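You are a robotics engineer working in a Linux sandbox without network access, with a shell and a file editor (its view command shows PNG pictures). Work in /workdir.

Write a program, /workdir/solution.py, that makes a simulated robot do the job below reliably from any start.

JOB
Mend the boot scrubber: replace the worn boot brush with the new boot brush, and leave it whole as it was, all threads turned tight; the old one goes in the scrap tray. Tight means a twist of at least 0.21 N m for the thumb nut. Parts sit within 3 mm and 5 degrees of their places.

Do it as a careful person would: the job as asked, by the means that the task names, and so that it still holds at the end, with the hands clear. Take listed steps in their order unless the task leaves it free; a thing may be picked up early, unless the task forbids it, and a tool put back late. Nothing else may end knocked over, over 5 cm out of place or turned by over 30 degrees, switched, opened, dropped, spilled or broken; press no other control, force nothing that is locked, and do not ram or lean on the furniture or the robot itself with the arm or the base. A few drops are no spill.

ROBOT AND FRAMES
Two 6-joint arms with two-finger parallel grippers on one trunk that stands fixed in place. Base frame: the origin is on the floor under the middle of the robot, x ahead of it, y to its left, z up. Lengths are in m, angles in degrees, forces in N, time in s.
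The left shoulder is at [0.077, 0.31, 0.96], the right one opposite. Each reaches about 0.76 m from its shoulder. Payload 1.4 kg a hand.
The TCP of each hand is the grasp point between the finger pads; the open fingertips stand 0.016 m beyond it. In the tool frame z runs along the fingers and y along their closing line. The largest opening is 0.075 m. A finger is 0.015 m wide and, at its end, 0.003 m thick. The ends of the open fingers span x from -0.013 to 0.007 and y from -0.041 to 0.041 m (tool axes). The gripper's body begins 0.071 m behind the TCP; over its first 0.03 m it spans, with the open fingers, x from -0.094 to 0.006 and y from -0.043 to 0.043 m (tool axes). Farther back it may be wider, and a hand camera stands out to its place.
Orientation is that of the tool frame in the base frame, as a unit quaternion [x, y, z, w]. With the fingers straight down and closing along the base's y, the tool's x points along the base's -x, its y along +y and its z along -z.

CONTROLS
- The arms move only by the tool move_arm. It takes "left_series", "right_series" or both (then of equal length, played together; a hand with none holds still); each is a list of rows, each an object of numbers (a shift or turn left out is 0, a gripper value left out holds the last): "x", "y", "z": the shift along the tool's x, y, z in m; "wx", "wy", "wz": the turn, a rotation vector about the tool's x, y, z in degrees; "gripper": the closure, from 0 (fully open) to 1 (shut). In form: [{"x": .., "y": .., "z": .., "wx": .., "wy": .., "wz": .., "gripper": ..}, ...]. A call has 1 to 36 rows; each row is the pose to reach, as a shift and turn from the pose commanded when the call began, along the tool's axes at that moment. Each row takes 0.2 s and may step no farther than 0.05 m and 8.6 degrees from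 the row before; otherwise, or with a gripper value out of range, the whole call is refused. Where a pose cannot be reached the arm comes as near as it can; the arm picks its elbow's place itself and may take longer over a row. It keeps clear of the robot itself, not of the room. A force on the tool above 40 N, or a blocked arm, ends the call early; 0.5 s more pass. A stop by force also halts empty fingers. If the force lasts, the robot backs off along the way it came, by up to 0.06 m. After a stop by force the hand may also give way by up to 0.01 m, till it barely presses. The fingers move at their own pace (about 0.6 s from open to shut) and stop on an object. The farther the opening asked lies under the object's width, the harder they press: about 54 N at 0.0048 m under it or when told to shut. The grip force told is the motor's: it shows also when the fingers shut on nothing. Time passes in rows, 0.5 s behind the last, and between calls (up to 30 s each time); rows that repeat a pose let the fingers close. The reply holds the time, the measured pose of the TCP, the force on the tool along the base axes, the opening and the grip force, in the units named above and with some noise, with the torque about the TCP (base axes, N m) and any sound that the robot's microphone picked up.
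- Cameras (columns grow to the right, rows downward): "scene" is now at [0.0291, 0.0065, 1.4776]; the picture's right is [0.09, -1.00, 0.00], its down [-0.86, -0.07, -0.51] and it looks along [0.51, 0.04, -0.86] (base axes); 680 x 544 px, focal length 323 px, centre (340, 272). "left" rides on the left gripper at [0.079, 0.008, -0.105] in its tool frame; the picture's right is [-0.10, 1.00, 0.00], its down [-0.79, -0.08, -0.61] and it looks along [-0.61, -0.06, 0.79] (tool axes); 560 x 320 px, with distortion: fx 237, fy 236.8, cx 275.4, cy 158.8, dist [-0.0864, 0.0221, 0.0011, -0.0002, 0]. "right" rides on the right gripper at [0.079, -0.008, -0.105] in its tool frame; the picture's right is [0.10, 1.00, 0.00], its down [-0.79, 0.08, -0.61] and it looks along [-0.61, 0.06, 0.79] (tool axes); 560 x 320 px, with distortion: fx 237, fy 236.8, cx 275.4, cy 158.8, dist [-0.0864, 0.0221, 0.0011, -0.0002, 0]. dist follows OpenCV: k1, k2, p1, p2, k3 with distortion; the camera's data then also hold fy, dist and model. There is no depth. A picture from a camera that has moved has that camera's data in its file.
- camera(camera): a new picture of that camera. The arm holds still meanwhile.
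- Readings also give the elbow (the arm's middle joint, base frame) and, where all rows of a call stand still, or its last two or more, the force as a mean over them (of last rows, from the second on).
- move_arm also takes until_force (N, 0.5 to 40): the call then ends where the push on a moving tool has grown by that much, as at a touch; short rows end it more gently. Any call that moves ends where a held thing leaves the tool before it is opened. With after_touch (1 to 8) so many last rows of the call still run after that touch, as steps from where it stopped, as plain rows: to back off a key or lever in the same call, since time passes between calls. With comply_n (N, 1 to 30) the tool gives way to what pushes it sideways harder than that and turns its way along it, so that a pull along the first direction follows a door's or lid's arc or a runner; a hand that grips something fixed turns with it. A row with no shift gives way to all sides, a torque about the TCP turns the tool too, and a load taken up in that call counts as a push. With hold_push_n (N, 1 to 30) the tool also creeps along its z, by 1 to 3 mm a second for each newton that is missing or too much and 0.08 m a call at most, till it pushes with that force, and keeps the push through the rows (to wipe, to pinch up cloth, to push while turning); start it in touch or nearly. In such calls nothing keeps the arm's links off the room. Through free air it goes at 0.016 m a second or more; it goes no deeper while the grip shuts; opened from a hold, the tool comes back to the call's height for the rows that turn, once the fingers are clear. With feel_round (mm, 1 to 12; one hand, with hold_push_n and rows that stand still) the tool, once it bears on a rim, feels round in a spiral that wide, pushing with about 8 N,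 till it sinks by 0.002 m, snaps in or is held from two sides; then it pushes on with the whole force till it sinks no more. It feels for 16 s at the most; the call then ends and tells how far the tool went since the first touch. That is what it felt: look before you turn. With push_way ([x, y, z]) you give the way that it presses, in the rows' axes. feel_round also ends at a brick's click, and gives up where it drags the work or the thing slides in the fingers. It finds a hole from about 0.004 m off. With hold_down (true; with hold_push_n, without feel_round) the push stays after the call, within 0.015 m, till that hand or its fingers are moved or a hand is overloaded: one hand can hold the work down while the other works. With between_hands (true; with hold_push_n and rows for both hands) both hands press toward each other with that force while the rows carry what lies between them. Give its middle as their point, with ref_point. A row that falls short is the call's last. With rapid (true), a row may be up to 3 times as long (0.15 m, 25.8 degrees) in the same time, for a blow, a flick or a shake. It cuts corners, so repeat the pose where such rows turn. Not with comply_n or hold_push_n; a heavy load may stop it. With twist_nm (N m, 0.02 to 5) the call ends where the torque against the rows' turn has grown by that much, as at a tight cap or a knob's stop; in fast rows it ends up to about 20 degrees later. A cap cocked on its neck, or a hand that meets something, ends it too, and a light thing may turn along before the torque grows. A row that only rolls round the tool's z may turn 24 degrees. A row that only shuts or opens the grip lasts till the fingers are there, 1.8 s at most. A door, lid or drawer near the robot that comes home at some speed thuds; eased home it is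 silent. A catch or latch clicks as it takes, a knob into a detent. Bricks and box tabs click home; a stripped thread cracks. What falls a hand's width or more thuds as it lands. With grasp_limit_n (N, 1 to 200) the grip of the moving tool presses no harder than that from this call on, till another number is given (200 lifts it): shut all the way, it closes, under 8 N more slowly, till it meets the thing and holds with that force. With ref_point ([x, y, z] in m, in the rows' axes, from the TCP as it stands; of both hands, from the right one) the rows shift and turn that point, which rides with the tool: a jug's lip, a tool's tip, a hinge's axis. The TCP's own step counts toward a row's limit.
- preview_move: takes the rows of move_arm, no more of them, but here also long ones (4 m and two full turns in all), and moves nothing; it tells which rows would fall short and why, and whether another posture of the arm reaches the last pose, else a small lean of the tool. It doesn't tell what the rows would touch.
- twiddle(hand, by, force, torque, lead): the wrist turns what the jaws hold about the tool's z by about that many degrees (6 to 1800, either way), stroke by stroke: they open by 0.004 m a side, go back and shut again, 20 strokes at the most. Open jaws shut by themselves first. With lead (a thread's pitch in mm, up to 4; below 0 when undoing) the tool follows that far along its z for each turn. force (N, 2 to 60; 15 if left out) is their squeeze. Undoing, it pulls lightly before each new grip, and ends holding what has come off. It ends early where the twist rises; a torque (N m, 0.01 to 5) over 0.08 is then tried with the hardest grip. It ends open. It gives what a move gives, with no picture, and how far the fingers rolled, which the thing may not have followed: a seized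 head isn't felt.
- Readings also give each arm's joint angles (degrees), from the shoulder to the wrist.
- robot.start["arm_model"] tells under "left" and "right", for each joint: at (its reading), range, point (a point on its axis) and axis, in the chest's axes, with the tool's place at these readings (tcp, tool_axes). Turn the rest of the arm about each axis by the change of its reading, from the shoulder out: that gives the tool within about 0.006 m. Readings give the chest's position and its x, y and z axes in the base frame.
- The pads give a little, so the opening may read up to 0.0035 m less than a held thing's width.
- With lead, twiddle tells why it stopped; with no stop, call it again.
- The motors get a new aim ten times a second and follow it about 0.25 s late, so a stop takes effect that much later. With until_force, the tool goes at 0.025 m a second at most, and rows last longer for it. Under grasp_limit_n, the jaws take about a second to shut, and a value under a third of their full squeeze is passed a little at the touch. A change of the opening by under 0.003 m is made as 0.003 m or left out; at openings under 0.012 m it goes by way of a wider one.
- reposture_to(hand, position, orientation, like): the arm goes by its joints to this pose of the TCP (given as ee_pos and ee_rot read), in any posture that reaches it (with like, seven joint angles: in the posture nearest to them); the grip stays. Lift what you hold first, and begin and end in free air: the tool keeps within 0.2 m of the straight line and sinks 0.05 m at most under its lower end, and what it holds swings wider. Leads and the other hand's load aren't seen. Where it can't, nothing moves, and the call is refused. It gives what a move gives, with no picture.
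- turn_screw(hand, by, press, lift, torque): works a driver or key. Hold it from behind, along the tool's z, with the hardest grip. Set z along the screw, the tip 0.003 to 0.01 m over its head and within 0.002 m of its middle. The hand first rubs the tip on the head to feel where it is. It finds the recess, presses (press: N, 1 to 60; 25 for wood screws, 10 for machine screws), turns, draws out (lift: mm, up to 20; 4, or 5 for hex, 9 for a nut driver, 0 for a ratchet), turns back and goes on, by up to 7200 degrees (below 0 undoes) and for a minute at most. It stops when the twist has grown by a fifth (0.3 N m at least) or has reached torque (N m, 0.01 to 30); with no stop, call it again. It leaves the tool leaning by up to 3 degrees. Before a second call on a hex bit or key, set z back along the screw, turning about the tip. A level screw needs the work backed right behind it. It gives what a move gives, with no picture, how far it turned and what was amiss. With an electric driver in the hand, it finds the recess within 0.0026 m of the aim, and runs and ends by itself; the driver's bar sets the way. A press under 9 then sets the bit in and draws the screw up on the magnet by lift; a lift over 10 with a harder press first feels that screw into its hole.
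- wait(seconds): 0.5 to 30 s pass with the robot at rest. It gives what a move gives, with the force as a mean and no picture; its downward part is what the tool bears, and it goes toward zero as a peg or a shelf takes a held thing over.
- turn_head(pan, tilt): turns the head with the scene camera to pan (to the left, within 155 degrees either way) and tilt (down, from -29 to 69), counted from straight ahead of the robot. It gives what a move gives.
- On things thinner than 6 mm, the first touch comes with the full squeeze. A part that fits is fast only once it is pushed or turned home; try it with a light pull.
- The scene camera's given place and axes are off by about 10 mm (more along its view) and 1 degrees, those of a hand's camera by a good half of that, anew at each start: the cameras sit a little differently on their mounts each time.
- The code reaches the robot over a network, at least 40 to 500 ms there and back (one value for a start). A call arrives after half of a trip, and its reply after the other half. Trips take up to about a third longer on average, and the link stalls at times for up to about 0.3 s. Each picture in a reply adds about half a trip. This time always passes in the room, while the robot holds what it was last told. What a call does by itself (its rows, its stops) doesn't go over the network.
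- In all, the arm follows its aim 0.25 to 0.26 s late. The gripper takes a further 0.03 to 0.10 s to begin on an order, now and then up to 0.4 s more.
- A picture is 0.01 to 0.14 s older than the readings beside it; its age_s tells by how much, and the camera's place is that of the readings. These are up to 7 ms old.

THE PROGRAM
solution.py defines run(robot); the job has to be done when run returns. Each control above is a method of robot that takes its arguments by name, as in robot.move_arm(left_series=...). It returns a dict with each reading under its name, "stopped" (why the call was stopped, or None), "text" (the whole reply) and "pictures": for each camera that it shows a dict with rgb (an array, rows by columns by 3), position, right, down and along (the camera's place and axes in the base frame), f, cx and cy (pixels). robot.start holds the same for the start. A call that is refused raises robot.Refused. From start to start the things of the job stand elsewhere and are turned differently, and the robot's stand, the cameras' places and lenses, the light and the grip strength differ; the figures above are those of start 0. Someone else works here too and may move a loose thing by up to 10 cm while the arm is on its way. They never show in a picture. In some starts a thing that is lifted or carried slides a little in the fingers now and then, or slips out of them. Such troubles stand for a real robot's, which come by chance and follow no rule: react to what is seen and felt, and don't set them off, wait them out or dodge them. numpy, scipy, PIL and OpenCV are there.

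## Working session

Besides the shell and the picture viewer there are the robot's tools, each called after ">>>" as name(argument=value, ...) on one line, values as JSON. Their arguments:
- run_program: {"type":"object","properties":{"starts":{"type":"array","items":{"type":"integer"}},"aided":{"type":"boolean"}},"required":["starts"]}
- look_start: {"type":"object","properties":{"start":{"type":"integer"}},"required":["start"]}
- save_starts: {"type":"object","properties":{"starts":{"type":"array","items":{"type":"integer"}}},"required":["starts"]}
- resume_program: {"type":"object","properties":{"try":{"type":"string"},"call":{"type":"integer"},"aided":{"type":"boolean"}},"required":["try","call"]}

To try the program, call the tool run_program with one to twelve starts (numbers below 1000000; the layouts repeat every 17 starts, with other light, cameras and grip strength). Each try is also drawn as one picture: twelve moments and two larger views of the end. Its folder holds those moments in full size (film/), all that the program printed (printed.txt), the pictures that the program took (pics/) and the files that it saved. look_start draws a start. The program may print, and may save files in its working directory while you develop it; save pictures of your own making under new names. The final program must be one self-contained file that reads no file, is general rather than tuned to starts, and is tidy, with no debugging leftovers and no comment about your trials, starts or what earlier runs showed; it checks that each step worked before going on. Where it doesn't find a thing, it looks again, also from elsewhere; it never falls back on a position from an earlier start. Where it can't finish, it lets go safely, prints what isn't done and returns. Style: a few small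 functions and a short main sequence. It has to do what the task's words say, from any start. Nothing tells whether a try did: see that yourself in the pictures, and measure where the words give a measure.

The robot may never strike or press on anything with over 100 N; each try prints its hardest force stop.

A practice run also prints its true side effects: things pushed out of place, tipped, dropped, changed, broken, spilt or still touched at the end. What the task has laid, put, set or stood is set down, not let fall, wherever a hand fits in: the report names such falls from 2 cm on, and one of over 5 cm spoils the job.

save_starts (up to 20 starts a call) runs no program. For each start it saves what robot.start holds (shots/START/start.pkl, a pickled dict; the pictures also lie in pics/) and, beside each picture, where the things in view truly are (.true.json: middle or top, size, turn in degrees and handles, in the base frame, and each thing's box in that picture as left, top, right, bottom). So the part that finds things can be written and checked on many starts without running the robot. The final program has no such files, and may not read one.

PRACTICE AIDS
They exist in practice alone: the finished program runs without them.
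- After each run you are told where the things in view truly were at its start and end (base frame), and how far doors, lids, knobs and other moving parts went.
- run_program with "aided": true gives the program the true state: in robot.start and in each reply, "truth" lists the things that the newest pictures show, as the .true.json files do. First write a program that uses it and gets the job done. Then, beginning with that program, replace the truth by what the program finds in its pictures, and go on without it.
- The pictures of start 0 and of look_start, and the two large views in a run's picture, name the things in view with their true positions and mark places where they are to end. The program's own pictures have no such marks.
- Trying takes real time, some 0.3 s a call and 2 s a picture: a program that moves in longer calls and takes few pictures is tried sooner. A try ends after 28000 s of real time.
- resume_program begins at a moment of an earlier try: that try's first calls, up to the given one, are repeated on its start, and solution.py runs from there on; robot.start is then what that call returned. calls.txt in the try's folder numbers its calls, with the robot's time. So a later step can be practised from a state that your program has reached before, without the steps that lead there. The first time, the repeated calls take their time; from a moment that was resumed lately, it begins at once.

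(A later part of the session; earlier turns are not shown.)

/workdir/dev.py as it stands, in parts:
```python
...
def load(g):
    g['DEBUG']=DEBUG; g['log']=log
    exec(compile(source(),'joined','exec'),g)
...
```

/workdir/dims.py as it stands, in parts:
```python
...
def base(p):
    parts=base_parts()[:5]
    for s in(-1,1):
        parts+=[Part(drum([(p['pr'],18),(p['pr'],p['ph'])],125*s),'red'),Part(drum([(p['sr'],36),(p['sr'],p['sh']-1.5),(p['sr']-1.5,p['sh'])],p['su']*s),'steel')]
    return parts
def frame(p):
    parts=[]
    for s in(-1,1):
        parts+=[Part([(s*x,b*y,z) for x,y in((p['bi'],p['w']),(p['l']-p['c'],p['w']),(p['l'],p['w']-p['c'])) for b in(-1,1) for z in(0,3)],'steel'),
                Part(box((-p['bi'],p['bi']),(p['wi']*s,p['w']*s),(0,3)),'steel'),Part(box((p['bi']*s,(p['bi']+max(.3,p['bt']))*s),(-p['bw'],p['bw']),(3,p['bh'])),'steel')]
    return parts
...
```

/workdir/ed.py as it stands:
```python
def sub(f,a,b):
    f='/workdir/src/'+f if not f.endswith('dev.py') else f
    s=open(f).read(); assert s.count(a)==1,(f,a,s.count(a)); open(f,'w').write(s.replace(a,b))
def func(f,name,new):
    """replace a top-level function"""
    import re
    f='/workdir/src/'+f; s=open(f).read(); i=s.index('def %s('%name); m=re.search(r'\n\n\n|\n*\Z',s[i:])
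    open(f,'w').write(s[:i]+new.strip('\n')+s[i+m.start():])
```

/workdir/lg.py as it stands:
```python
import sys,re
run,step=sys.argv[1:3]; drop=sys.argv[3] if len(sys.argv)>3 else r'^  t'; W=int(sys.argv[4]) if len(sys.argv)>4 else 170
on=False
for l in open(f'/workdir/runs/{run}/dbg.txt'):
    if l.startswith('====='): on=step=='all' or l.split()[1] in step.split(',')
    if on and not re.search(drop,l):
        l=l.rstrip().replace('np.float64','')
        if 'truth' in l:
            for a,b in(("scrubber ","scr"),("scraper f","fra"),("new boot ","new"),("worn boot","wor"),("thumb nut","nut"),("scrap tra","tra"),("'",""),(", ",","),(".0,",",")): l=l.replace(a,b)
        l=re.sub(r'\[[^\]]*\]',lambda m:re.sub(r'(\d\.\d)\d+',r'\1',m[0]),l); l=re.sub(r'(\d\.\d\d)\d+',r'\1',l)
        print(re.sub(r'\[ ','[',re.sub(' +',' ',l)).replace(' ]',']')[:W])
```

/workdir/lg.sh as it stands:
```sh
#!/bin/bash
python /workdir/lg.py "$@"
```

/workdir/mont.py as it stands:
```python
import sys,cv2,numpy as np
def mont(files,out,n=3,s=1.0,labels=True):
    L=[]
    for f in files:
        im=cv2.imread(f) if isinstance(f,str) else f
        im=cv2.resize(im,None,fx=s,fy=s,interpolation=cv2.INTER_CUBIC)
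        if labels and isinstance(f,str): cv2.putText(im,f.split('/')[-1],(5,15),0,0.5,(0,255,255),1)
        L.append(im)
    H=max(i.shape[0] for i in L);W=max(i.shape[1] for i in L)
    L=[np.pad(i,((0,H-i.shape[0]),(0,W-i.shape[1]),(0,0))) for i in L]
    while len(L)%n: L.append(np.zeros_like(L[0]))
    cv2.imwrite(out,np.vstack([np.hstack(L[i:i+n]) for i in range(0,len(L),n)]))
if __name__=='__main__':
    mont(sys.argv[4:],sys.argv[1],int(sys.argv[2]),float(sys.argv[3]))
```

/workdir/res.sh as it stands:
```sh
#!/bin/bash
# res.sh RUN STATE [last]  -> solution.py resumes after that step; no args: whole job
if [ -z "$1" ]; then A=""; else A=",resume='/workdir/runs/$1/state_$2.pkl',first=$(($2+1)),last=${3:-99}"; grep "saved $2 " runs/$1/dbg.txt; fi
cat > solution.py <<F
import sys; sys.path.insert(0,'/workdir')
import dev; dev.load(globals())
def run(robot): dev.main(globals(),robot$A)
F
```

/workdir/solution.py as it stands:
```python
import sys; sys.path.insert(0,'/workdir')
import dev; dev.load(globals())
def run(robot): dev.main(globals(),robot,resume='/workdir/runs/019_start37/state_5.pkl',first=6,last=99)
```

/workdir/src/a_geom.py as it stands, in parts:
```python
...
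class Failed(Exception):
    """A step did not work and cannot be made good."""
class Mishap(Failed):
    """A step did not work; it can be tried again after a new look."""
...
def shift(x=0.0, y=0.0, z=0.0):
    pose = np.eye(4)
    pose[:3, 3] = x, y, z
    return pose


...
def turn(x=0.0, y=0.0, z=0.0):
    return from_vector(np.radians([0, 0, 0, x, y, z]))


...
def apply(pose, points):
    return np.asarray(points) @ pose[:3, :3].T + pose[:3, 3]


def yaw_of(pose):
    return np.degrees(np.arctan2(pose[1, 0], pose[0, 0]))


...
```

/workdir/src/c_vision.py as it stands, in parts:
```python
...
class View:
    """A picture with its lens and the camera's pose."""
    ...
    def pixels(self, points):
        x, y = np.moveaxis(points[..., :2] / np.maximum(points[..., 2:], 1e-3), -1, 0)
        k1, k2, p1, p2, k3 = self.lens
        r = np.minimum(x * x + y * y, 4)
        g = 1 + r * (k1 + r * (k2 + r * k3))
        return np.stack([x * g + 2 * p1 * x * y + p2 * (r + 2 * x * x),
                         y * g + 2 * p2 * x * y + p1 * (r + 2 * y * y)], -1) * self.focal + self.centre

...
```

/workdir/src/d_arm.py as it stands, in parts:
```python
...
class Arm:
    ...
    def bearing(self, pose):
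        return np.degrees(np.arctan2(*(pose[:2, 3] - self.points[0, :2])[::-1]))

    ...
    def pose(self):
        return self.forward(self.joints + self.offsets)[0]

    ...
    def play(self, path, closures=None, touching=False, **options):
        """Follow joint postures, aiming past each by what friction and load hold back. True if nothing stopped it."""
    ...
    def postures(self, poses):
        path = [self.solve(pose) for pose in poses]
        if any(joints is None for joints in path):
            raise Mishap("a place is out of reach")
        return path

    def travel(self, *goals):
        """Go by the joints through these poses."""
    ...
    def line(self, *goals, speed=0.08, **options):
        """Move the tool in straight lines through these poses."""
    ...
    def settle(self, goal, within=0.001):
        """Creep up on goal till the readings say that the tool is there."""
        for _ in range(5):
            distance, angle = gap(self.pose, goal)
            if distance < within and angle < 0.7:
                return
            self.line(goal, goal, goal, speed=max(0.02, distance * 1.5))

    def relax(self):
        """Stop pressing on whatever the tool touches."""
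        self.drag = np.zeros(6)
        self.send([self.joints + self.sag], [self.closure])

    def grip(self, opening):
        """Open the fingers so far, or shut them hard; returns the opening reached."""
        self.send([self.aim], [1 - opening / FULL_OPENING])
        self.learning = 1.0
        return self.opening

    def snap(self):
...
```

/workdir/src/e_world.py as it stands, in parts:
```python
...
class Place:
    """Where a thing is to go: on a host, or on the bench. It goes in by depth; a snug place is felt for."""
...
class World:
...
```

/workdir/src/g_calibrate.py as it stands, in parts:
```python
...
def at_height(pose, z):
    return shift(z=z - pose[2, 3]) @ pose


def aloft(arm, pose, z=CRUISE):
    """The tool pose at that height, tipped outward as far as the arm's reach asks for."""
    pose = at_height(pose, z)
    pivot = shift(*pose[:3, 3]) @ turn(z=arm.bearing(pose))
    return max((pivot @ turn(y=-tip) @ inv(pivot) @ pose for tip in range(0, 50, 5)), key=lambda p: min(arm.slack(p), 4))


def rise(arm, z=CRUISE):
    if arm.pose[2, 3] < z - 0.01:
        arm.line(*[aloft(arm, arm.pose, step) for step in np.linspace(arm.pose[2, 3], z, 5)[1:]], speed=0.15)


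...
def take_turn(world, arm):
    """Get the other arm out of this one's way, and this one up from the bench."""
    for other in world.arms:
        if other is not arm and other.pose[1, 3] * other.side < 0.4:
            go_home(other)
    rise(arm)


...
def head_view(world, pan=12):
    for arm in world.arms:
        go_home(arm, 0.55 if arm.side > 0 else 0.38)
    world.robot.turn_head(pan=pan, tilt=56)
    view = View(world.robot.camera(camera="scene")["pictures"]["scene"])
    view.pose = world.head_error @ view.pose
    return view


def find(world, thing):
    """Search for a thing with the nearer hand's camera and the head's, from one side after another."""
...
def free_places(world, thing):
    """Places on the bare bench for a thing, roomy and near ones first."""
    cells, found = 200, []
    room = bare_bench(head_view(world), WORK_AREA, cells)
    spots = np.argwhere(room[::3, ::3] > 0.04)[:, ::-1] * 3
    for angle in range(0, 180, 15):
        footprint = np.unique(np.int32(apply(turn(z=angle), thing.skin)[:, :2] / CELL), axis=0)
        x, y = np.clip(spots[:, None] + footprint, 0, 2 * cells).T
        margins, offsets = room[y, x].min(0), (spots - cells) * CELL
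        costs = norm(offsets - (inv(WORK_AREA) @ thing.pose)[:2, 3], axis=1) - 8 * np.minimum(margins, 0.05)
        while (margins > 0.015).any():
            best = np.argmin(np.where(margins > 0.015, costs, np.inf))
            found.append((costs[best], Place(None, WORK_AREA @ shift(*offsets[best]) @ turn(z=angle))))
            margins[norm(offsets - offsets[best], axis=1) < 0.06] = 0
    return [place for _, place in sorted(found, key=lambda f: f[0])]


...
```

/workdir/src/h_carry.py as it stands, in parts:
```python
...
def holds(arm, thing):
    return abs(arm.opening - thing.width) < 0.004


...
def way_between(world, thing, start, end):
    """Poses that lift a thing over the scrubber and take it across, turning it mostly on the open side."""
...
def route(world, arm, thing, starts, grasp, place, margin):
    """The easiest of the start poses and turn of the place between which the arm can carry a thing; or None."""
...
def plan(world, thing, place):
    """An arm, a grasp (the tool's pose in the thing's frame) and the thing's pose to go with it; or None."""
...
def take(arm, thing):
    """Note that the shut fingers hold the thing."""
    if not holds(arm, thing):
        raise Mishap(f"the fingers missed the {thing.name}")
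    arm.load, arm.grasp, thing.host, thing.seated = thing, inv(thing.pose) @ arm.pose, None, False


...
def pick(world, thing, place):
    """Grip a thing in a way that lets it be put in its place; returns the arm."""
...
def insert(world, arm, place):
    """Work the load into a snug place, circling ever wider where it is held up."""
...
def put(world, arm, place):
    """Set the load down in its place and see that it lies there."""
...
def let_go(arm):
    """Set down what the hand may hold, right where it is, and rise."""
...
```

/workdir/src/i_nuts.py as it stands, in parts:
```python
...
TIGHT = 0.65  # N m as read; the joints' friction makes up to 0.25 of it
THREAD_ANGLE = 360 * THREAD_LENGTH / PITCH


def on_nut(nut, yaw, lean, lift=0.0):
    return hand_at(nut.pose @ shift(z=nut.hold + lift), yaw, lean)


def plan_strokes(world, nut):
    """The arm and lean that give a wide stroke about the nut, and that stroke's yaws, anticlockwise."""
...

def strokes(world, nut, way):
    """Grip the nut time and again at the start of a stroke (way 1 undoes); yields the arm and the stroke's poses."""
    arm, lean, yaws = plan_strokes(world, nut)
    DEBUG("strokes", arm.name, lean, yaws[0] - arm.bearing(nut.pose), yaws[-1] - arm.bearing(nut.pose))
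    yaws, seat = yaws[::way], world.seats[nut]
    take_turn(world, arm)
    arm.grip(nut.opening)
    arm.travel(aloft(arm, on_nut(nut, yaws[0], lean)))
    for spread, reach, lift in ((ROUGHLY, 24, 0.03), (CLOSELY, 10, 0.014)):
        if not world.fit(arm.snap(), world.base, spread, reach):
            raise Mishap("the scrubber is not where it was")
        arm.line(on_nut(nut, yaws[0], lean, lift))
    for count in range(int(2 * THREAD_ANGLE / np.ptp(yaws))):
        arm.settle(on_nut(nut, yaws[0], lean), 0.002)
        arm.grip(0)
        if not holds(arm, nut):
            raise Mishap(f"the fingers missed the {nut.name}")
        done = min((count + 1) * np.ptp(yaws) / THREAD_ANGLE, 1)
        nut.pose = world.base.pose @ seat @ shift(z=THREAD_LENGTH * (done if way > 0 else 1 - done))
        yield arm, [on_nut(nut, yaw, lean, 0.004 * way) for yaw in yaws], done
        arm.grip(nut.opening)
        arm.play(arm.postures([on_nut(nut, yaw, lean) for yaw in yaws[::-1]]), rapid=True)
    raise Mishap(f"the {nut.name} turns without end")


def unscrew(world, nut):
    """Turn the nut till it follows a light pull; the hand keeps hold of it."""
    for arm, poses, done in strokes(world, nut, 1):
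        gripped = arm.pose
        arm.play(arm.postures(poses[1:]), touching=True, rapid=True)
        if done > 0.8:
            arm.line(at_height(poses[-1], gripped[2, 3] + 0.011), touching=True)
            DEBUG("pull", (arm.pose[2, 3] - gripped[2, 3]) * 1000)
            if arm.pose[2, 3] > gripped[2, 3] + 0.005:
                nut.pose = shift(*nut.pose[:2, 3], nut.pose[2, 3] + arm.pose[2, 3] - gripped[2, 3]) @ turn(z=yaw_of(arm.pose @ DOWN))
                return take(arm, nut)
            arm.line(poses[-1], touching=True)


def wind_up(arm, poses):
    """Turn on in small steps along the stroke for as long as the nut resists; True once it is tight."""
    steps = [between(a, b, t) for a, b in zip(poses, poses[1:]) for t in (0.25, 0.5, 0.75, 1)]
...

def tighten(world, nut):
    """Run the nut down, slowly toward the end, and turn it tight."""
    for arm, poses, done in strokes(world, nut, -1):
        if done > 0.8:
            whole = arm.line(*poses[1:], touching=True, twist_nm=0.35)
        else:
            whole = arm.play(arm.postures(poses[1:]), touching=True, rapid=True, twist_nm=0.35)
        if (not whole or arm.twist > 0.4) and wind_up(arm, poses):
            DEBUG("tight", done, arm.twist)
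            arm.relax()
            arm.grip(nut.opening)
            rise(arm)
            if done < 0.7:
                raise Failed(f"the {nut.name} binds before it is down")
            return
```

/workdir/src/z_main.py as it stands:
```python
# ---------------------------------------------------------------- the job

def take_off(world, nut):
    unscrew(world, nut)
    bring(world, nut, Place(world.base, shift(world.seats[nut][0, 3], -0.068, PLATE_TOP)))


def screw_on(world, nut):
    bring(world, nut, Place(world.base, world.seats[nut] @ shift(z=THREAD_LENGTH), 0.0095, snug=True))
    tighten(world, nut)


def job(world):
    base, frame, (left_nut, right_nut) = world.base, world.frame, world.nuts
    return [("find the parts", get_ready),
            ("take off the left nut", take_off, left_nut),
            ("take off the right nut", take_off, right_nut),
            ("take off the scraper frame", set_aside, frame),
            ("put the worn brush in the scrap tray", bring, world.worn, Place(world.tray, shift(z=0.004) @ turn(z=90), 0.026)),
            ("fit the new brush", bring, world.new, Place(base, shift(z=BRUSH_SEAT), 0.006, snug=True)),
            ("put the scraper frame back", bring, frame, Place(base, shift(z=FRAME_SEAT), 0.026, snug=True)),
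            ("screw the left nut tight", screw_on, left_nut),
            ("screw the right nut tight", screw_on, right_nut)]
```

```bash
cd /workdir; python - <<'E'
from ed import *
func('h_carry.py','bring','''
def persist(action, world, thing, *more):
    """Do something with a thing; after any mishap, let go, find the thing and begin again."""
    for attempt in range(8):
        try:
            return action(world, thing, *more)
        except Mishap as mishap:
            print(f"Trying again: {mishap}.")
            DEBUG("MISHAP", mishap)
            for arm in world.arms:
                let_go(arm)
            if not thing.seated or attempt > 2:
                thing.host, thing.seated = None, False
            find(world, thing.host or thing)
    raise Failed(f"the {thing.name} is not in its place")


def bring(world, thing, place):
    def move(*_):
        put(world, next((arm for arm in world.arms if arm.load is thing), None) or pick(world, thing, place), place)

    persist(move, world, thing)
''')
func('i_nuts.py','strokes','''
def strokes(world, nut, way):
    """Grip the nut time and again at the start of a stroke (way 1 undoes); yields the arm and the stroke's poses."""
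    arm, lean, yaws = plan_strokes(world, nut)
    DEBUG("strokes", arm.name, lean, yaws[0] - arm.bearing(nut.pose), yaws[-1] - arm.bearing(nut.pose))
    yaws, lead = yaws[::way], np.ptp(yaws) / 360 * PITCH
    take_turn(world, arm)
    arm.grip(nut.opening)
    arm.travel(aloft(arm, on_nut(nut, yaws[0], lean)))
    for spread, reach, lift in ((ROUGHLY, 24, 0.03), (CLOSELY, 10, 0.014)):
        if not world.fit(arm.snap(), world.base, spread, reach):
            raise Mishap("the scrubber is not where it was")
        arm.line(on_nut(nut, yaws[0], lean, lift))
    for _ in range(int(1.7 * THREAD_LENGTH / lead)):
        arm.settle(on_nut(nut, yaws[0], lean), 0.002)
        arm.grip(0)
        if not holds(arm, nut):
            raise Mishap(f"the fingers missed the {nut.name}")
        height = np.clip(undone(world, nut) * THREAD_LENGTH + way * lead, 0, THREAD_LENGTH)
        nut.pose = world.base.pose @ world.seats[nut] @ shift(z=height)
        yield arm, [on_nut(nut, yaw, lean, 0.004 * way) for yaw in yaws]
        arm.grip(nut.opening)
        arm.play(arm.postures([on_nut(nut, yaw, lean) for yaw in yaws[::-1]]), rapid=True)
    rise(arm)
''')
sub('i_nuts.py','''THREAD_ANGLE = 360 * THREAD_LENGTH / PITCH

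''','''

def undone(world, nut):
    """The share of the thread that lies under the nut."""
    return (inv(world.base.pose @ world.seats[nut]) @ nut.pose)[2, 3] / THREAD_LENGTH

''')
func('i_nuts.py','unscrew','''
def unscrew(world, nut):
    """Turn the nut till it follows a light pull; the hand keeps hold of it."""
    for arm, poses in strokes(world, nut, 1):
        gripped = arm.pose[2, 3]
        arm.play(arm.postures(poses[1:]), touching=True, rapid=True)
        if undone(world, nut) > 0.8:
            arm.line(at_height(poses[-1], gripped + 0.012), touching=True)
            risen = arm.pose[2, 3] - gripped
            DEBUG("pull", risen * 1000)
            if risen > 0.0055:
                nut.pose = shift(*nut.pose[:3, 3]) @ shift(z=risen) @ turn(z=yaw_of(arm.pose @ DOWN))
                return take(arm, nut)
            arm.line(poses[-1], touching=True)
    raise Failed(f"the {nut.name} does not come off")
''')
func('i_nuts.py','tighten','''
def tighten(world, nut):
    """Run the nut down, slowly toward the end, and turn it tight. False if it binds early or never does."""
    for arm, poses in strokes(world, nut, -1):
        if undone(world, nut) < 0.15:
            whole = arm.line(*poses[1:], touching=True, twist_nm=0.35)
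        else:
            whole = arm.play(arm.postures(poses[1:]), touching=True, rapid=True, twist_nm=0.35)
        if (not whole or arm.twist > 0.4) and wind_up(arm, poses):
            DEBUG("tight", undone(world, nut), arm.twist)
            arm.relax()
            arm.grip(nut.opening)
            rise(arm)
            return undone(world, nut) < 0.25
    return False
''')
func('z_main.py','take_off','''
def take_off(world, nut):
    persist(unscrew, world, nut)
    bring(world, nut, Place(world.base, shift(world.seats[nut][0, 3], -0.068, PLATE_TOP)))
''')
func('z_main.py','screw_on','''
def screw_on(world, nut):
    for _ in range(3):
        bring(world, nut, Place(world.base, world.seats[nut] @ shift(z=THREAD_LENGTH), 0.0095, snug=True))
        if persist(tighten, world, nut):
            return
        persist(unscrew, world, nut)
    raise Failed(f"the {nut.name} does not go tight on the frame")
''')
sub('g_calibrate.py','''        costs = norm(offsets - (inv(WORK_AREA) @ thing.pose)[:2, 3], axis=1) - 8 * np.minimum(margins, 0.05)
''','''        costs = norm(offsets - (inv(WORK_AREA) @ near)[:2, 3], axis=1) - 5 * np.minimum(margins, 0.04)
''')
sub('g_calibrate.py','''    cells, found = 200, []
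''','''    cells, found, near = 200, [], shift(-0.2, 0.2) @ thing.pose
''')
sub('g_calibrate.py','roomy and near ones first','roomy ones to its front left first')
E
cat > tmp/a.py <<'E'
import sys; sys.path.insert(0,'/workdir')
import pickle,glob,numpy as np,dev,cv2,mont,time
dev.load(globals()); dev.SAVE[0]=False
out=[];ims=[]
def DEBUG(k,*a):
    if k in('plan',): out.append('%s %d %d %d/%d'%(a[1][0],a[2],a[3]*1000,a[4],a[5]))
for i in range(17):
    S=pickle.load(open(glob.glob('runs/01[56]_start%d/S.pkl'%(i+17))[0],'rb')); v=View(S['scene']); T={t['name']:t for t in S['truth']}
    class R: start=pickle.load(open('shots/%d/start.pkl'%i,'rb'))
    w=World(R); t0=time.time()
    for t,k in((w.base,'scrubber base'),(w.tray,'scrap tray'),(w.new,'new boot brush')): w.move(t,shift(*T[k]['centre'][:2],.78)@turn(z=T[k]['yaw']))
    out.clear(); J=job(w)
    for n in w.nuts: n.pose=w.base.pose@shift(w.seats[n][0,3],-.068,PLATE_TOP)
    head_view=lambda w: v
    P=free_places(w,w.frame); p=next((p for p in P if plan(w,w.frame,p)),None); out.append('NO frame' if not p else '%d:(%d,%d,%d)'%(P.index(p),*p.pose[:2,3]*1000,yaw_of(p.pose)))
    im=v.rgb[:,:,::-1].copy()
    if p:
        a,g,st=plan(w,w.frame,p); _,end=route(w,a,w.frame,[st],g,p,1); out.pop()
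        for k,Q in enumerate(way_between(w,w.frame,st,end.pose)+[end.pose]):
            cv2.polylines(im,[np.int32(v.pixels(apply(inv(v.pose)@Q,[[-.145,-.03,0],[.145,-.03,0],[.145,.03,0],[-.145,.03,0]])))],True,(0,255,255) if k==7 else (255,255,0),1)
        w.frame.pose=end.pose; w.frame.host=None
    plan(w,w.worn,J[4][3]) or out.append('NO worn'); w.worn.pose=shift(-5);w.worn.host=None
    plan(w,w.new,J[5][3]) or out.append('NO new'); w.new.pose=J[5][3].pose
    plan(w,w.frame,J[6][3]) or out.append('NO back')
    cv2.putText(im,str(i),(70,150),0,.7,(0,255,255),2); ims.append(im[120:400,60:520])
    print(i,' | '.join(out),'%.0f'%(time.time()-t0))
mont.mont(ims,'tmp/m.png',4,.76)
E
python tmp/a.py
```

```text
0 l 10 -12 -62/-113 | 0:(318,394,-90) | r 5 0 42/-1 | l 15 -35 72/-64 | l 10 -12 -113/-62 1
1 l -15 -12 -55/-126 | 0:(228,412,-90) | r 5 0 27/-20 | l 5 -35 -8/-59 | l -15 -12 -126/-55 1
2 l 0 -12 119/45 | 0:(336,465,-105) | r 20 0 38/-12 | l 5 -35 21/-67 | l 0 -12 45/119 1
3 l 5 -12 -52/-99 | 0:(345,331,-90) | r 15 0 54/0 | l 5 -35 14/-54 | l 5 -12 -99/-52 0
4 r 30 -12 41/8 | 0:(497,-488,-15) | r 35 0 41/-3 | l 10 -35 -27/-76 | r 30 -12 8/41 2
5 r 20 -12 33/-20 | 0:(434,-371,-30) | r 20 0 32/-15 | l 5 -35 -77/-76 | r 20 -12 -20/33 1
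6 l -10 -12 121/55 | 0:(300,475,-90) | r 10 0 37/-8 | l 5 -35 18/-64 | l -10 -12 55/121 1
7 l 0 -12 -53/-111 | 0:(363,403,-90) | r 25 0 54/-11 | l 5 -35 74/-56 | l 0 -12 -111/-53 1
8 l -5 -12 115/111 | 0:(570,385,-60) | r 30 0 47/-4 | l 25 -35 -48/-69 | l -5 -12 111/115 2
9 l 10 -12 -57/-100 | 0:(363,339,-90) | r 5 0 45/0 | l 10 -35 75/-59 | l 10 -12 -100/-57 0
10 l -10 -12 122/42 | 0:(309,583,-90) | r 15 0 35/-23 | l 5 -35 2/-64 | l -10 -12 42/122 1
11 l 5 -12 -46/-98 | 0:(363,331,-90) | r 5 0 56/0 | l 5 -35 -78/-49 | l 5 -12 -98/-46 0
12 l 20 -12 -64/16 | 0:(606,286,-165) | r 15 0 40/-5 | l 5 -35 8/-67 | l 20 -12 16/-64 1
13 l 20 -12 -51/19 | 0:(480,385,-150) | r 35 0 63/-7 | l 15 -35 23/-53 | l 20 -12 19/-51 2
14 l 5 -12 -25/-67 | 0:(327,394,-45) | r 5 0 60/3 | l 5 -35 13/-27 | l 5 -12 -67/-25 0
15 NO frame | r 40 -40 35/-14 | l -5 -50 -24/100 | l 5 -12 -87/-87 131
16 l 10 -12 -56/-110 | 0:(300,376,-90) | r 5 0 42/8 | l 10 -35 43/-58 | l 10 -12 -110/-56 1
```

View /workdir/tmp/m.png

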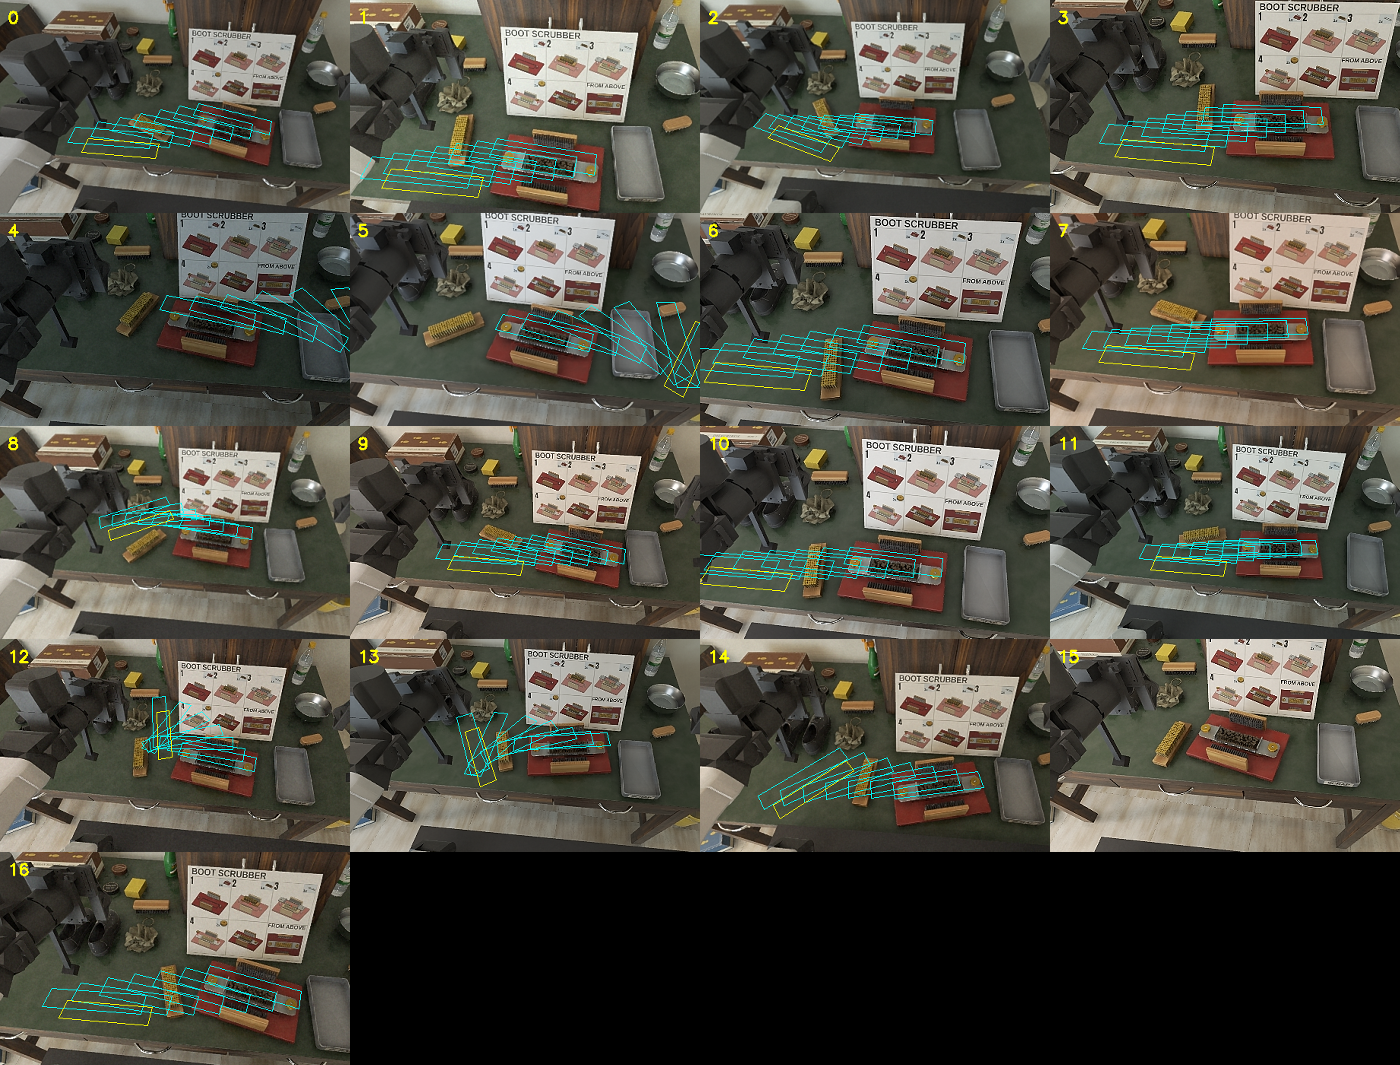

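```bash
cd /workdir; python mont.py tmp/m.png 2 1.0 runs/017_start37/pics/218_scene.png runs/017_start44/pics/220_scene.png
```

```text
(no output)
```

View /workdir/tmp/m.png

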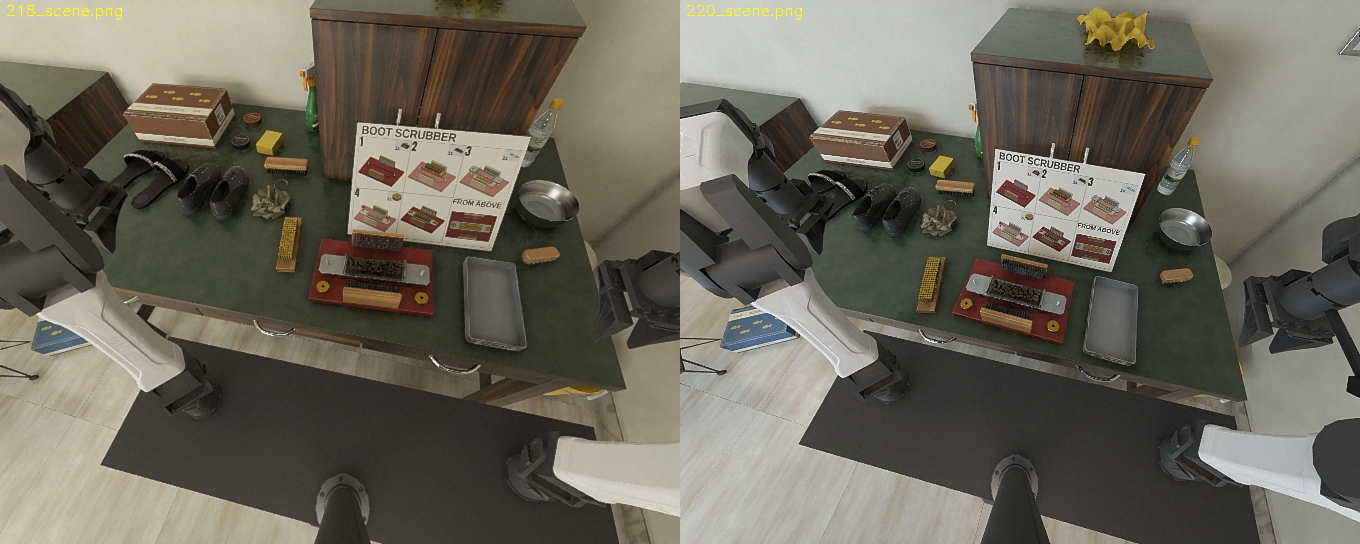

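```bash
cd /workdir; python - <<'E'
from ed import *
sub('g_calibrate.py','0.55 if arm.side > 0','0.6 if arm.side > 0')
E
./res.sh; python -c "import solution"
```

```text
(no output)
```

>>> run_program(starts=[35,38,40,46,47,49], aided=true)

```text
start 35: the program ran to its end; ended at 872 s after 533 calls; force stops 0; side effects: none; picture: runs/021_start35/film.png
truly, at the start (base frame, m): scrubber base middle [0.304, 0.086, 0.819], turned -95.0 degrees; new boot brush middle [0.388, 0.396, 0.802], turned 9.0 degrees; scraper frame middle [0.304, 0.086, 0.828], turned -95.0 degrees; thumb nut middle [0.314, 0.211, 0.828], turned -95.0 degrees; thumb nut middle [0.293, -0.039, 0.828], turned -95.0 degrees; worn boot brush middle [0.304, 0.086, 0.818], turned -95.0 degrees; scrap top [0.353, -0.177, 0.784], turned -87.0 degrees; sole brush middle [0.5, -0.33, 0.797], turned -70.0 degrees; scrap tray middle [0.353, -0.177, 0.795], turned -87.0 degrees; steel water bowl middle [0.68, -0.355, 0.813], turned -90.0 degrees; scrubber leaflet middle [0.599, 0.058, 0.913], turned -90.0 degrees; left small cupboard door middle [0.724, 0.209, 1.002], turned to 0.0 degrees (shut 0.0, open 112.0); olive duster middle [0.556, 0.484, 0.793], its own corners [[0.618, 0.546, 0.781], [0.499, 0.525, 0.782], [0.499, 0.455, 0.782], [0.62, 0.449, 0.782]], 36% lying open; right small cupboard door middle [0.724, -0.069, 1.002], turned to 0.0 degrees (shut 0.0, open 112.0)
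truly, at the end (base frame, m): scrubber base middle [0.303, 0.086, 0.819], turned -95.0 degrees; new boot brush middle [0.304, 0.086, 0.821], turned -95.0 degrees; scraper frame middle [0.303, 0.085, 0.828], turned -95.0 degrees; thumb nut middle [0.313, 0.211, 0.828], turned 152.0 degrees; thumb nut middle [0.293, -0.039, 0.828], turned -150.0 degrees; worn boot brush middle [0.359, -0.178, 0.803], turned -177.0 degrees; scrap top [0.353, -0.177, 0.784], turned -87.0 degrees; scrap tray middle [0.353, -0.177, 0.795], turned -87.0 degrees; sole brush middle [0.5, -0.33, 0.797], turned -70.0 degrees; olive duster middle [0.556, 0.484, 0.793], its own corners [[0.618, 0.546, 0.781], [0.499, 0.525, 0.782], [0.499, 0.455, 0.782], [0.62, 0.449, 0.782]], 36% lying open
truly, parts that move: left small cupboard door turns from 0 (shut) to 112 (open) degrees: 0 at the start, 0 to 0 on the way, 0 at the end; right small cupboard door turns from 0 (shut) to 112 (open) degrees: 0 at the start, 0 to 0 on the way, 0 at the end; left bench drawer slides from 0 (shut) to 330 (open) mm: 0 at the start, 0 to 0 on the way, 0 at the end; right bench drawer slides from 0 (shut) to 330 (open) mm: 0 at the start, 0 to 0 on the way, 0 at the end; middle bench drawer slides from 0 (shut) to 330 (open) mm: 0 at the start, 0 to 0 on the way, 0 at the end
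Trying again: the fingers missed the worn brush.
Trying again: the new brush slipped or met something.

start 38: the program ran to its end; ended at 973 s after 560 calls; force stops 0; side effects: none; picture: runs/021_start38/film.png
truly, at the start (base frame, m): scrubber base middle [0.506, 0.064, 0.819], turned -100.0 degrees; new boot brush middle [0.563, 0.328, 0.802], turned -22.0 degrees; scraper frame middle [0.506, 0.064, 0.828], turned -100.0 degrees; thumb nut middle [0.527, 0.187, 0.828], turned -100.0 degrees; thumb nut middle [0.486, -0.06, 0.828], turned -100.0 degrees; worn boot brush middle [0.506, 0.064, 0.818], turned -100.0 degrees; scrap top [0.474, -0.292, 0.784], turned -92.0 degrees; scrap tray middle [0.474, -0.292, 0.795], turned -92.0 degrees; right bench drawer middle [0.506, -0.187, 0.662], slid to 0.0 (shut 0.0, open 0.33)
truly, at the end (base frame, m): scrubber base middle [0.506, 0.064, 0.819], turned -100.0 degrees; new boot brush middle [0.506, 0.063, 0.821], turned -99.0 degrees; scraper frame middle [0.506, 0.064, 0.828], turned -99.0 degrees; thumb nut middle [0.527, 0.187, 0.828], turned 167.0 degrees; thumb nut middle [0.485, -0.059, 0.828], turned 178.0 degrees; worn boot brush middle [0.487, -0.297, 0.803], turned 178.0 degrees; scrap top [0.474, -0.292, 0.784], turned -92.0 degrees; scrap tray middle [0.474, -0.292, 0.795], turned -92.0 degrees; middle bench drawer middle [0.506, 0.32, 0.662], slid to 0.0 (shut 0.0, open 0.33)
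truly, parts that move: right bench drawer slides from 0 (shut) to 330 (open) mm: 0 at the start, 0 to 0 on the way, 0 at the end; middle bench drawer slides from 0 (shut) to 330 (open) mm: 0 at the start, 0 to 0 on the way, 0 at the end; left small cupboard door turns from 0 (shut) to 112 (open) degrees: 0 at the start, 0 to 0 on the way, 0 at the end; right small cupboard door turns from 0 (shut) to 112 (open) degrees: 0 at the start, 0 to 0 on the way, 0 at the end; left bench drawer slides from 0 (shut) to 330 (open) mm: 0 at the start, 0 to 0 on the way, 0 at the end

start 40: the program ran to its end; ended at 956 s after 557 calls; force stops 0; side effects: none; picture: runs/021_start40/film.png
truly, at the start (base frame, m): scrubber base middle [0.396, 0.043, 0.819], turned -97.0 degrees; new boot brush middle [0.345, 0.279, 0.802], turned -168.0 degrees; scraper frame middle [0.396, 0.043, 0.828], turned -97.0 degrees; thumb nut middle [0.411, 0.167, 0.828], turned -97.0 degrees; thumb nut middle [0.381, -0.081, 0.828], turned -97.0 degrees; worn boot brush middle [0.396, 0.043, 0.818], turned -97.0 degrees; scrap top [0.387, -0.246, 0.784], turned -89.0 degrees; scrap tray middle [0.387, -0.246, 0.795], turned -89.0 degrees; right bench drawer middle [0.406, -0.187, 0.662], slid to 0.0 (shut 0.0, open 0.33); middle bench drawer middle [0.406, 0.32, 0.662], slid to 0.0 (shut 0.0, open 0.33); scrubber leaflet middle [0.649, -0.012, 0.913], turned -89.0 degrees
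truly, at the end (base frame, m): scrubber base middle [0.396, 0.043, 0.819], turned -97.0 degrees; new boot brush middle [0.396, 0.042, 0.821], turned 83.0 degrees; scraper frame middle [0.396, 0.043, 0.828], turned -97.0 degrees; thumb nut middle [0.411, 0.167, 0.828], turned 154.0 degrees; thumb nut middle [0.381, -0.081, 0.828], turned -152.0 degrees; worn boot brush middle [0.39, -0.248, 0.803], turned 179.0 degrees; scrap top [0.387, -0.25, 0.784], turned -89.0 degrees; scrap tray middle [0.387, -0.25, 0.795], turned -89.0 degrees; sole brush middle [0.55, -0.38, 0.797], turned -70.0 degrees; middle bench drawer middle [0.406, 0.32, 0.662], slid to 0.0 (shut 0.0, open 0.33); right bench drawer middle [0.406, -0.187, 0.662], slid to 0.0 (shut 0.0, open 0.33); olive duster middle [0.606, 0.434, 0.793], its own corners [[0.668, 0.496, 0.781], [0.549, 0.475, 0.782], [0.549, 0.405, 0.782], [0.67, 0.399, 0.782]], 36% lying open
truly, parts that move: right bench drawer slides from 0 (shut) to 330 (open) mm: 0 at the start, 0 to 0 on the way, 0 at the end; middle bench drawer slides from 0 (shut) to 330 (open) mm: 0 at the start, 0 to 0 on the way, 0 at the end; left small cupboard door turns from 0 (shut) to 112 (open) degrees: 0 at the start, 0 to 0 on the way, 0 at the end; right small cupboard door turns from 0 (shut) to 112 (open) degrees: 0 at the start, 0 to 0 on the way, 0 at the end; left bench drawer slides from 0 (shut) to 330 (open) mm: 0 at the start, 0 to 0 on the way, 0 at the end
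Trying again: the fingers missed the worn brush.
Trying again: the worn brush slipped or met something.

start 46: the program ran to its end; ended at 992 s after 553 calls; force stops 0; side effects: none; picture: runs/021_start46/film.png
truly, at the start (base frame, m): scrubber base middle [0.438, 0.026, 0.819], turned -99.0 degrees; new boot brush middle [0.457, 0.346, 0.802], turned 14.0 degrees; scraper frame middle [0.438, 0.026, 0.828], turned -99.0 degrees; thumb nut middle [0.458, 0.149, 0.828], turned -99.0 degrees; thumb nut middle [0.417, -0.098, 0.828], turned -99.0 degrees; worn boot brush middle [0.438, 0.026, 0.818], turned -99.0 degrees; scrap top [0.425, -0.279, 0.784], turned -92.0 degrees; scrap tray middle [0.425, -0.279, 0.795], turned -92.0 degrees; right bench drawer middle [0.456, -0.187, 0.662], slid to 0.0 (shut 0.0, open 0.33); middle bench drawer middle [0.456, 0.32, 0.662], slid to 0.0 (shut 0.0, open 0.33); scrubber leaflet middle [0.692, -0.004, 0.913], turned -91.0 degrees
truly, at the end (base frame, m): scrubber base middle [0.438, 0.026, 0.819], turned -100.0 degrees; new boot brush middle [0.438, 0.026, 0.821], turned -100.0 degrees; scraper frame middle [0.438, 0.026, 0.828], turned -100.0 degrees; thumb nut middle [0.459, 0.149, 0.828], turned 162.0 degrees; thumb nut middle [0.417, -0.098, 0.828], turned -154.0 degrees; worn boot brush middle [0.429, -0.281, 0.803], turned 178.0 degrees; scrap top [0.425, -0.279, 0.784], turned -92.0 degrees; scrap tray middle [0.425, -0.279, 0.795], turned -92.0 degrees; sole brush middle [0.6, -0.38, 0.797], turned -70.0 degrees; middle bench drawer middle [0.456, 0.32, 0.662], slid to 0.0 (shut 0.0, open 0.33); right bench drawer middle [0.456, -0.187, 0.662], slid to 0.0 (shut 0.0,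 open 0.33)
truly, parts that move: right bench drawer slides from 0 (shut) to 330 (open) mm: 0 at the start, 0 to 0 on the way, 0 at the end; middle bench drawer slides from 0 (shut) to 330 (open) mm: 0 at the start, 0 to 0 on the way, 0 at the end; left bench drawer slides from 0 (shut) to 330 (open) mm: 0 at the start, 0 to 0 on the way, 0 at the end; left small cupboard door turns from 0 (shut) to 112 (open) degrees: 0 at the start, 0 to 0 on the way, 0 at the end; right small cupboard door turns from 0 (shut) to 112 (open) degrees: 0 at the start, 0 to 0 on the way, 0 at the end

start 47: the program ran to its end; ended at 678 s after 368 calls; force stops 0; side effects: bs worn on the floor; picture: runs/021_start47/film.png
truly, at the start (base frame, m): scrubber base middle [0.511, 0.021, 0.819], turned -82.0 degrees; new boot brush middle [0.498, 0.281, 0.802], turned -161.0 degrees; scraper frame middle [0.511, 0.021, 0.828], turned -82.0 degrees; thumb nut middle [0.493, 0.145, 0.828], turned -82.0 degrees; thumb nut middle [0.529, -0.102, 0.828], turned -82.0 degrees; worn boot brush middle [0.511, 0.021, 0.818], turned -82.0 degrees; scrap tray middle [0.462, -0.251, 0.795], turned -90.0 degrees; right bench drawer middle [0.506, -0.187, 0.662], slid to 0.0 (shut 0.0, open 0.33)
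truly, at the end (base frame, m): scrubber base middle [0.511, 0.021, 0.819], turned -82.0 degrees; new boot brush middle [0.498, 0.281, 0.802], turned -161.0 degrees; scraper frame middle [0.411, 0.481, 0.791], turned -89.0 degrees; thumb nut middle [0.426, 0.136, 0.807], turned -138.0 degrees; thumb nut middle [0.47, -0.107, 0.808], turned 18.0 degrees; worn boot brush middle [0.61, -0.265, 0.019], turned 122.0 degrees; scrap top [0.416, -0.207, 0.802], turned -69.0 degrees; scrap tray middle [0.417, -0.21, 0.813], turned -69.0 degrees; middle bench drawer middle [0.506, 0.32, 0.662], slid to 0.0 (shut 0.0, open 0.33)
truly, parts that move: right bench drawer slides from 0 (shut) to 330 (open) mm: 0 at the start, 0 to 0 on the way, 0 at the end; middle bench drawer slides from 0 (shut) to 330 (open) mm: 0 at the start, 0 to 0 on the way, 0 at the end; left small cupboard door turns from 0 (shut) to 112 (open) degrees: 0 at the start, 0 to 0 on the way, 0 at the end; right small cupboard door turns from 0 (shut) to 112 (open) degrees: 0 at the start, 0 to 0 on the way, 0 at the end; left bench drawer slides from 0 (shut) to 330 (open) mm: 0 at the start, 0 to 0 on the way, 0 at the end
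Trying again: the right nut is held awkwardly.
Trying again: the fingers missed the right nut.
FAILED put the worn brush in the scrap tray the scrap tray is nowhere to be seen

start 49: the program ran to its end; ended at 1430 s after 946 calls; force stops 0; side effects: none; picture: runs/021_start49/film.png
truly, at the start (base frame, m): scrubber base middle [0.532, 0.142, 0.819], turned -104.0 degrees; new boot brush middle [0.519, 0.381, 0.802], turned 168.0 degrees; scraper frame middle [0.532, 0.142, 0.828], turned -104.0 degrees; thumb nut middle [0.563, 0.263, 0.828], turned -104.0 degrees; thumb nut middle [0.502, 0.021, 0.828], turned -104.0 degrees; worn boot brush middle [0.532, 0.142, 0.818], turned -104.0 degrees; scrap top [0.526, -0.2, 0.784], turned -91.0 degrees; scrap tray middle [0.526, -0.2, 0.795], turned -91.0 degrees
truly, at the end (base frame, m): scrubber base middle [0.532, 0.142, 0.819], turned -104.0 degrees; new boot brush middle [0.532, 0.142, 0.821], turned 76.0 degrees; scraper frame middle [0.532, 0.142, 0.828], turned -105.0 degrees; thumb nut middle [0.563, 0.263, 0.828], turned -91.0 degrees; thumb nut middle [0.501, 0.021, 0.828], turned 172.0 degrees; worn boot brush middle [0.547, -0.2, 0.803], turned 178.0 degrees; scrap top [0.526, -0.2, 0.784], turned -91.0 degrees; scrap tray middle [0.526, -0.2, 0.795], turned -91.0 degrees
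truly, parts that move: middle bench drawer slides from 0 (shut) to 330 (open) mm: 0 at the start, 0 to 0 on the way, 0 at the end; left small cupboard door turns from 0 (shut) to 112 (open) degrees: 0 at the start, 0 to 0 on the way, 0 at the end; right bench drawer slides from 0 (shut) to 330 (open) mm: 0 at the start, 0 to 0 on the way, 0 at the end; right small cupboard door turns from 0 (shut) to 112 (open) degrees: 0 at the start, 0 to 0 on the way, 0 at the end; left bench drawer slides from 0 (shut) to 330 (open) mm: 0 at the start, 0 to 0 on the way, 0 at the end
Trying again: a place is out of reach.
Trying again: the fingers missed the worn brush.
Trying again: the new brush slipped or met something.
Trying again: the new brush does not lie in its place.
Trying again: the scraper frame slipped or met something.
```

```bash
cd /workdir; ./lg.sh 021_start47 4 '^cand|^look.* 0\.[0-3]' 150 | head -48
```

```text
===== 4 put the worn brush in the scrap tray
plan worn brush right 35 0.0 62.71 -5.93
 t558.4 r n 1 [258.4 -318.4 1027.0] F [2. -1.3 0.6] Tz 0.02 w 70.1 g 0.1
 t562.0 r n 14 [512.6 -28.5 905.0] F [-5. -2.1 -0.3] Tz -0.08 w 70.1 g 0.0 {'rapid': True}
 t564.3 r n 4 [516.4 4.7 860.3] F [0.8 0.4 1.3] Tz 0.02 w 70.1 g 0.1
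 t567.0 r n 6 [513.6 17.5 835.1] F [0.9 -0.5 1.5] Tz 0.02 w 70.1 g 0.1
 t568.5 r n 3 [513.3 17.1 832.3] F [2.1 0.5 0.2] Tz 0.03 w 70.1 g 0.0
 t570.1 r n 4 [514.4 14.9 832.8] F [6.6 3.7 -0.3] Tz 0.01 w 70.1 g 0.0
 t571.6 r n 3 [511.9 16.1 833.8] F [4.8 2.5 -0.7] Tz -0.01 w 70.1 g 0.0
 t573.0 r n 3 [515.2 15.5 836.4] F [5.9 2.6 -0.4] Tz 0.01 w 70.1 g 0.0
 t574.5 r n 3 [512.7 16.9 824.6] F [3.1 1.7 1.4] Tz -0.04 w 70.1 g 0.1
 t576.3 r n 1 [512.7 17.2 824.6] F [-3.6 -2.2 1.1] Tz -0.05 w 51.1 g 59.6
 t578.9 r n 9 [508.4 14.3 886.5] F [-9.4 -5.4 -3.3] Tz 0.02 w 51.1 g 60.0
 t584.8 r n 22 [475.5 -253.2 898.0] F [1.7 0.6 -0.3] Tz 0.07 w 51.1 g 60.4
 t587.1 r n 3 [470.1 -255.6 966.3] F [-7.2 0.1 -3.5] Tz -0.05 w 51.1 g 60.0 {'rapid': True}
 t590.8 l n 9 [273.2 618.1 1024.3] F [-1.3 -2.7 -3.2] Tz 0.04 w 74.7 g 0.0 {'rapid': True}
 t593.3 r n 8 [263.2 -382.0 1032.1] F [1.5 0.2 0.] Tz -0.03 w 51.1 g 60.0 {'rapid': True}
look scrap tray 0.59 [-3.8 8.3 -1.9 -0.3 1.3 2.9] fit (117, 95)
look scrap tray 0.59 [0.5 10.6 6.4 -0.1 1.9 -0.8] fit (119, 96)
 t600.0 r n 8 [465.9 -258.3 964.2] F [-8.1 -1.6 -4.7] Tz -0.08 w 51.1 g 59.6 {'rapid': True}
 t603.5 r n 8 [260.4 -382.1 1030.7] F [4. -1.3 0.8] Tz 0.11 w 51.1 g 59.4 {'rapid': True}
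look scrap tray 0.52 [-1.0 9.8 -6.5 0.5 2.0 4.0] fit (125, 96)
look scrap tray 0.59 [-0.8 1.2 2.0 0.4 1.8 0.7] fit (126, 88)
 t610.5 r n 9 [463.7 -254.2 962.0] F [-7.9 -0.8 -4.3] Tz 0.05 w 51.1 g 59.6 {'rapid': True}
 t614.5 r n 9 [258.3 -380.3 1029.0] F [4.5 0.4 1.1] Tz -0.04 w 51.1 g 60.1 {'rapid': True}
look scrap tray 0.42 [-20.1 -10.2 -6.3 -0.2 -0.4 6.0] fit (132, 79)
look scrap tray 0.56 [-6.0 10.6 -0.8 0.9 1.3 3.2] fit (133, 87)
look scrap tray 0.52 [-1.9 13.9 6.5 -0.1 1.6 -1.8] fit (135, 95)
FAILED 4 put the worn brush in the scrap tray Failed('the scrap tray is nowhere to be seen') Traceback (most recent call last):
 File "/workdir/dev.py", line 81, in main
 try: f(w,*a)
 ~^^^^^^
 File "joined", line 1002, in bring
 File "joined", line 986, in persist
 File "joined", line 1000, in move
 File "joined", line 950, in put
 File "joined", line 917, in carry_over
 File "joined", line 690, in find
<run_path>.Failed: the scrap tray is nowhere to be seen

 t622.3 l n 11 [258.7 322.1 1030.5] F [2.8 1.7 2.2] Tz -0.05 w 74.7 g 0.0 {'rapid': True}
 t623.5 r n 2 [258.1 -380.5 1024.5] F [3.6 0.4 2.] Tz -0.01 w 51.1 g 59.9
lower -5.0 [-0.2 -0.1 -4.4]
 t624.8 r n 2 [257.9 -380.4 1019.3] F [3.1 -0.8 0.2] Tz 0.02 w 51.1 g 59.9
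lower -10.0 [-0.3 -0.1 -9.6]
 t626.1 r n 2 [258.9 -380.6 1014.1] F [2.5 -0.7 0.9] Tz 0.01 w 51.1 g 60.1
lower -15.0 [0.6 -0.3 -14.8]
 t627.3 r n 2 [258.6 -380.2 1009.0] F [2.3 -0.7 0.4] Tz 0.03 w 51.1 g 60.3
```

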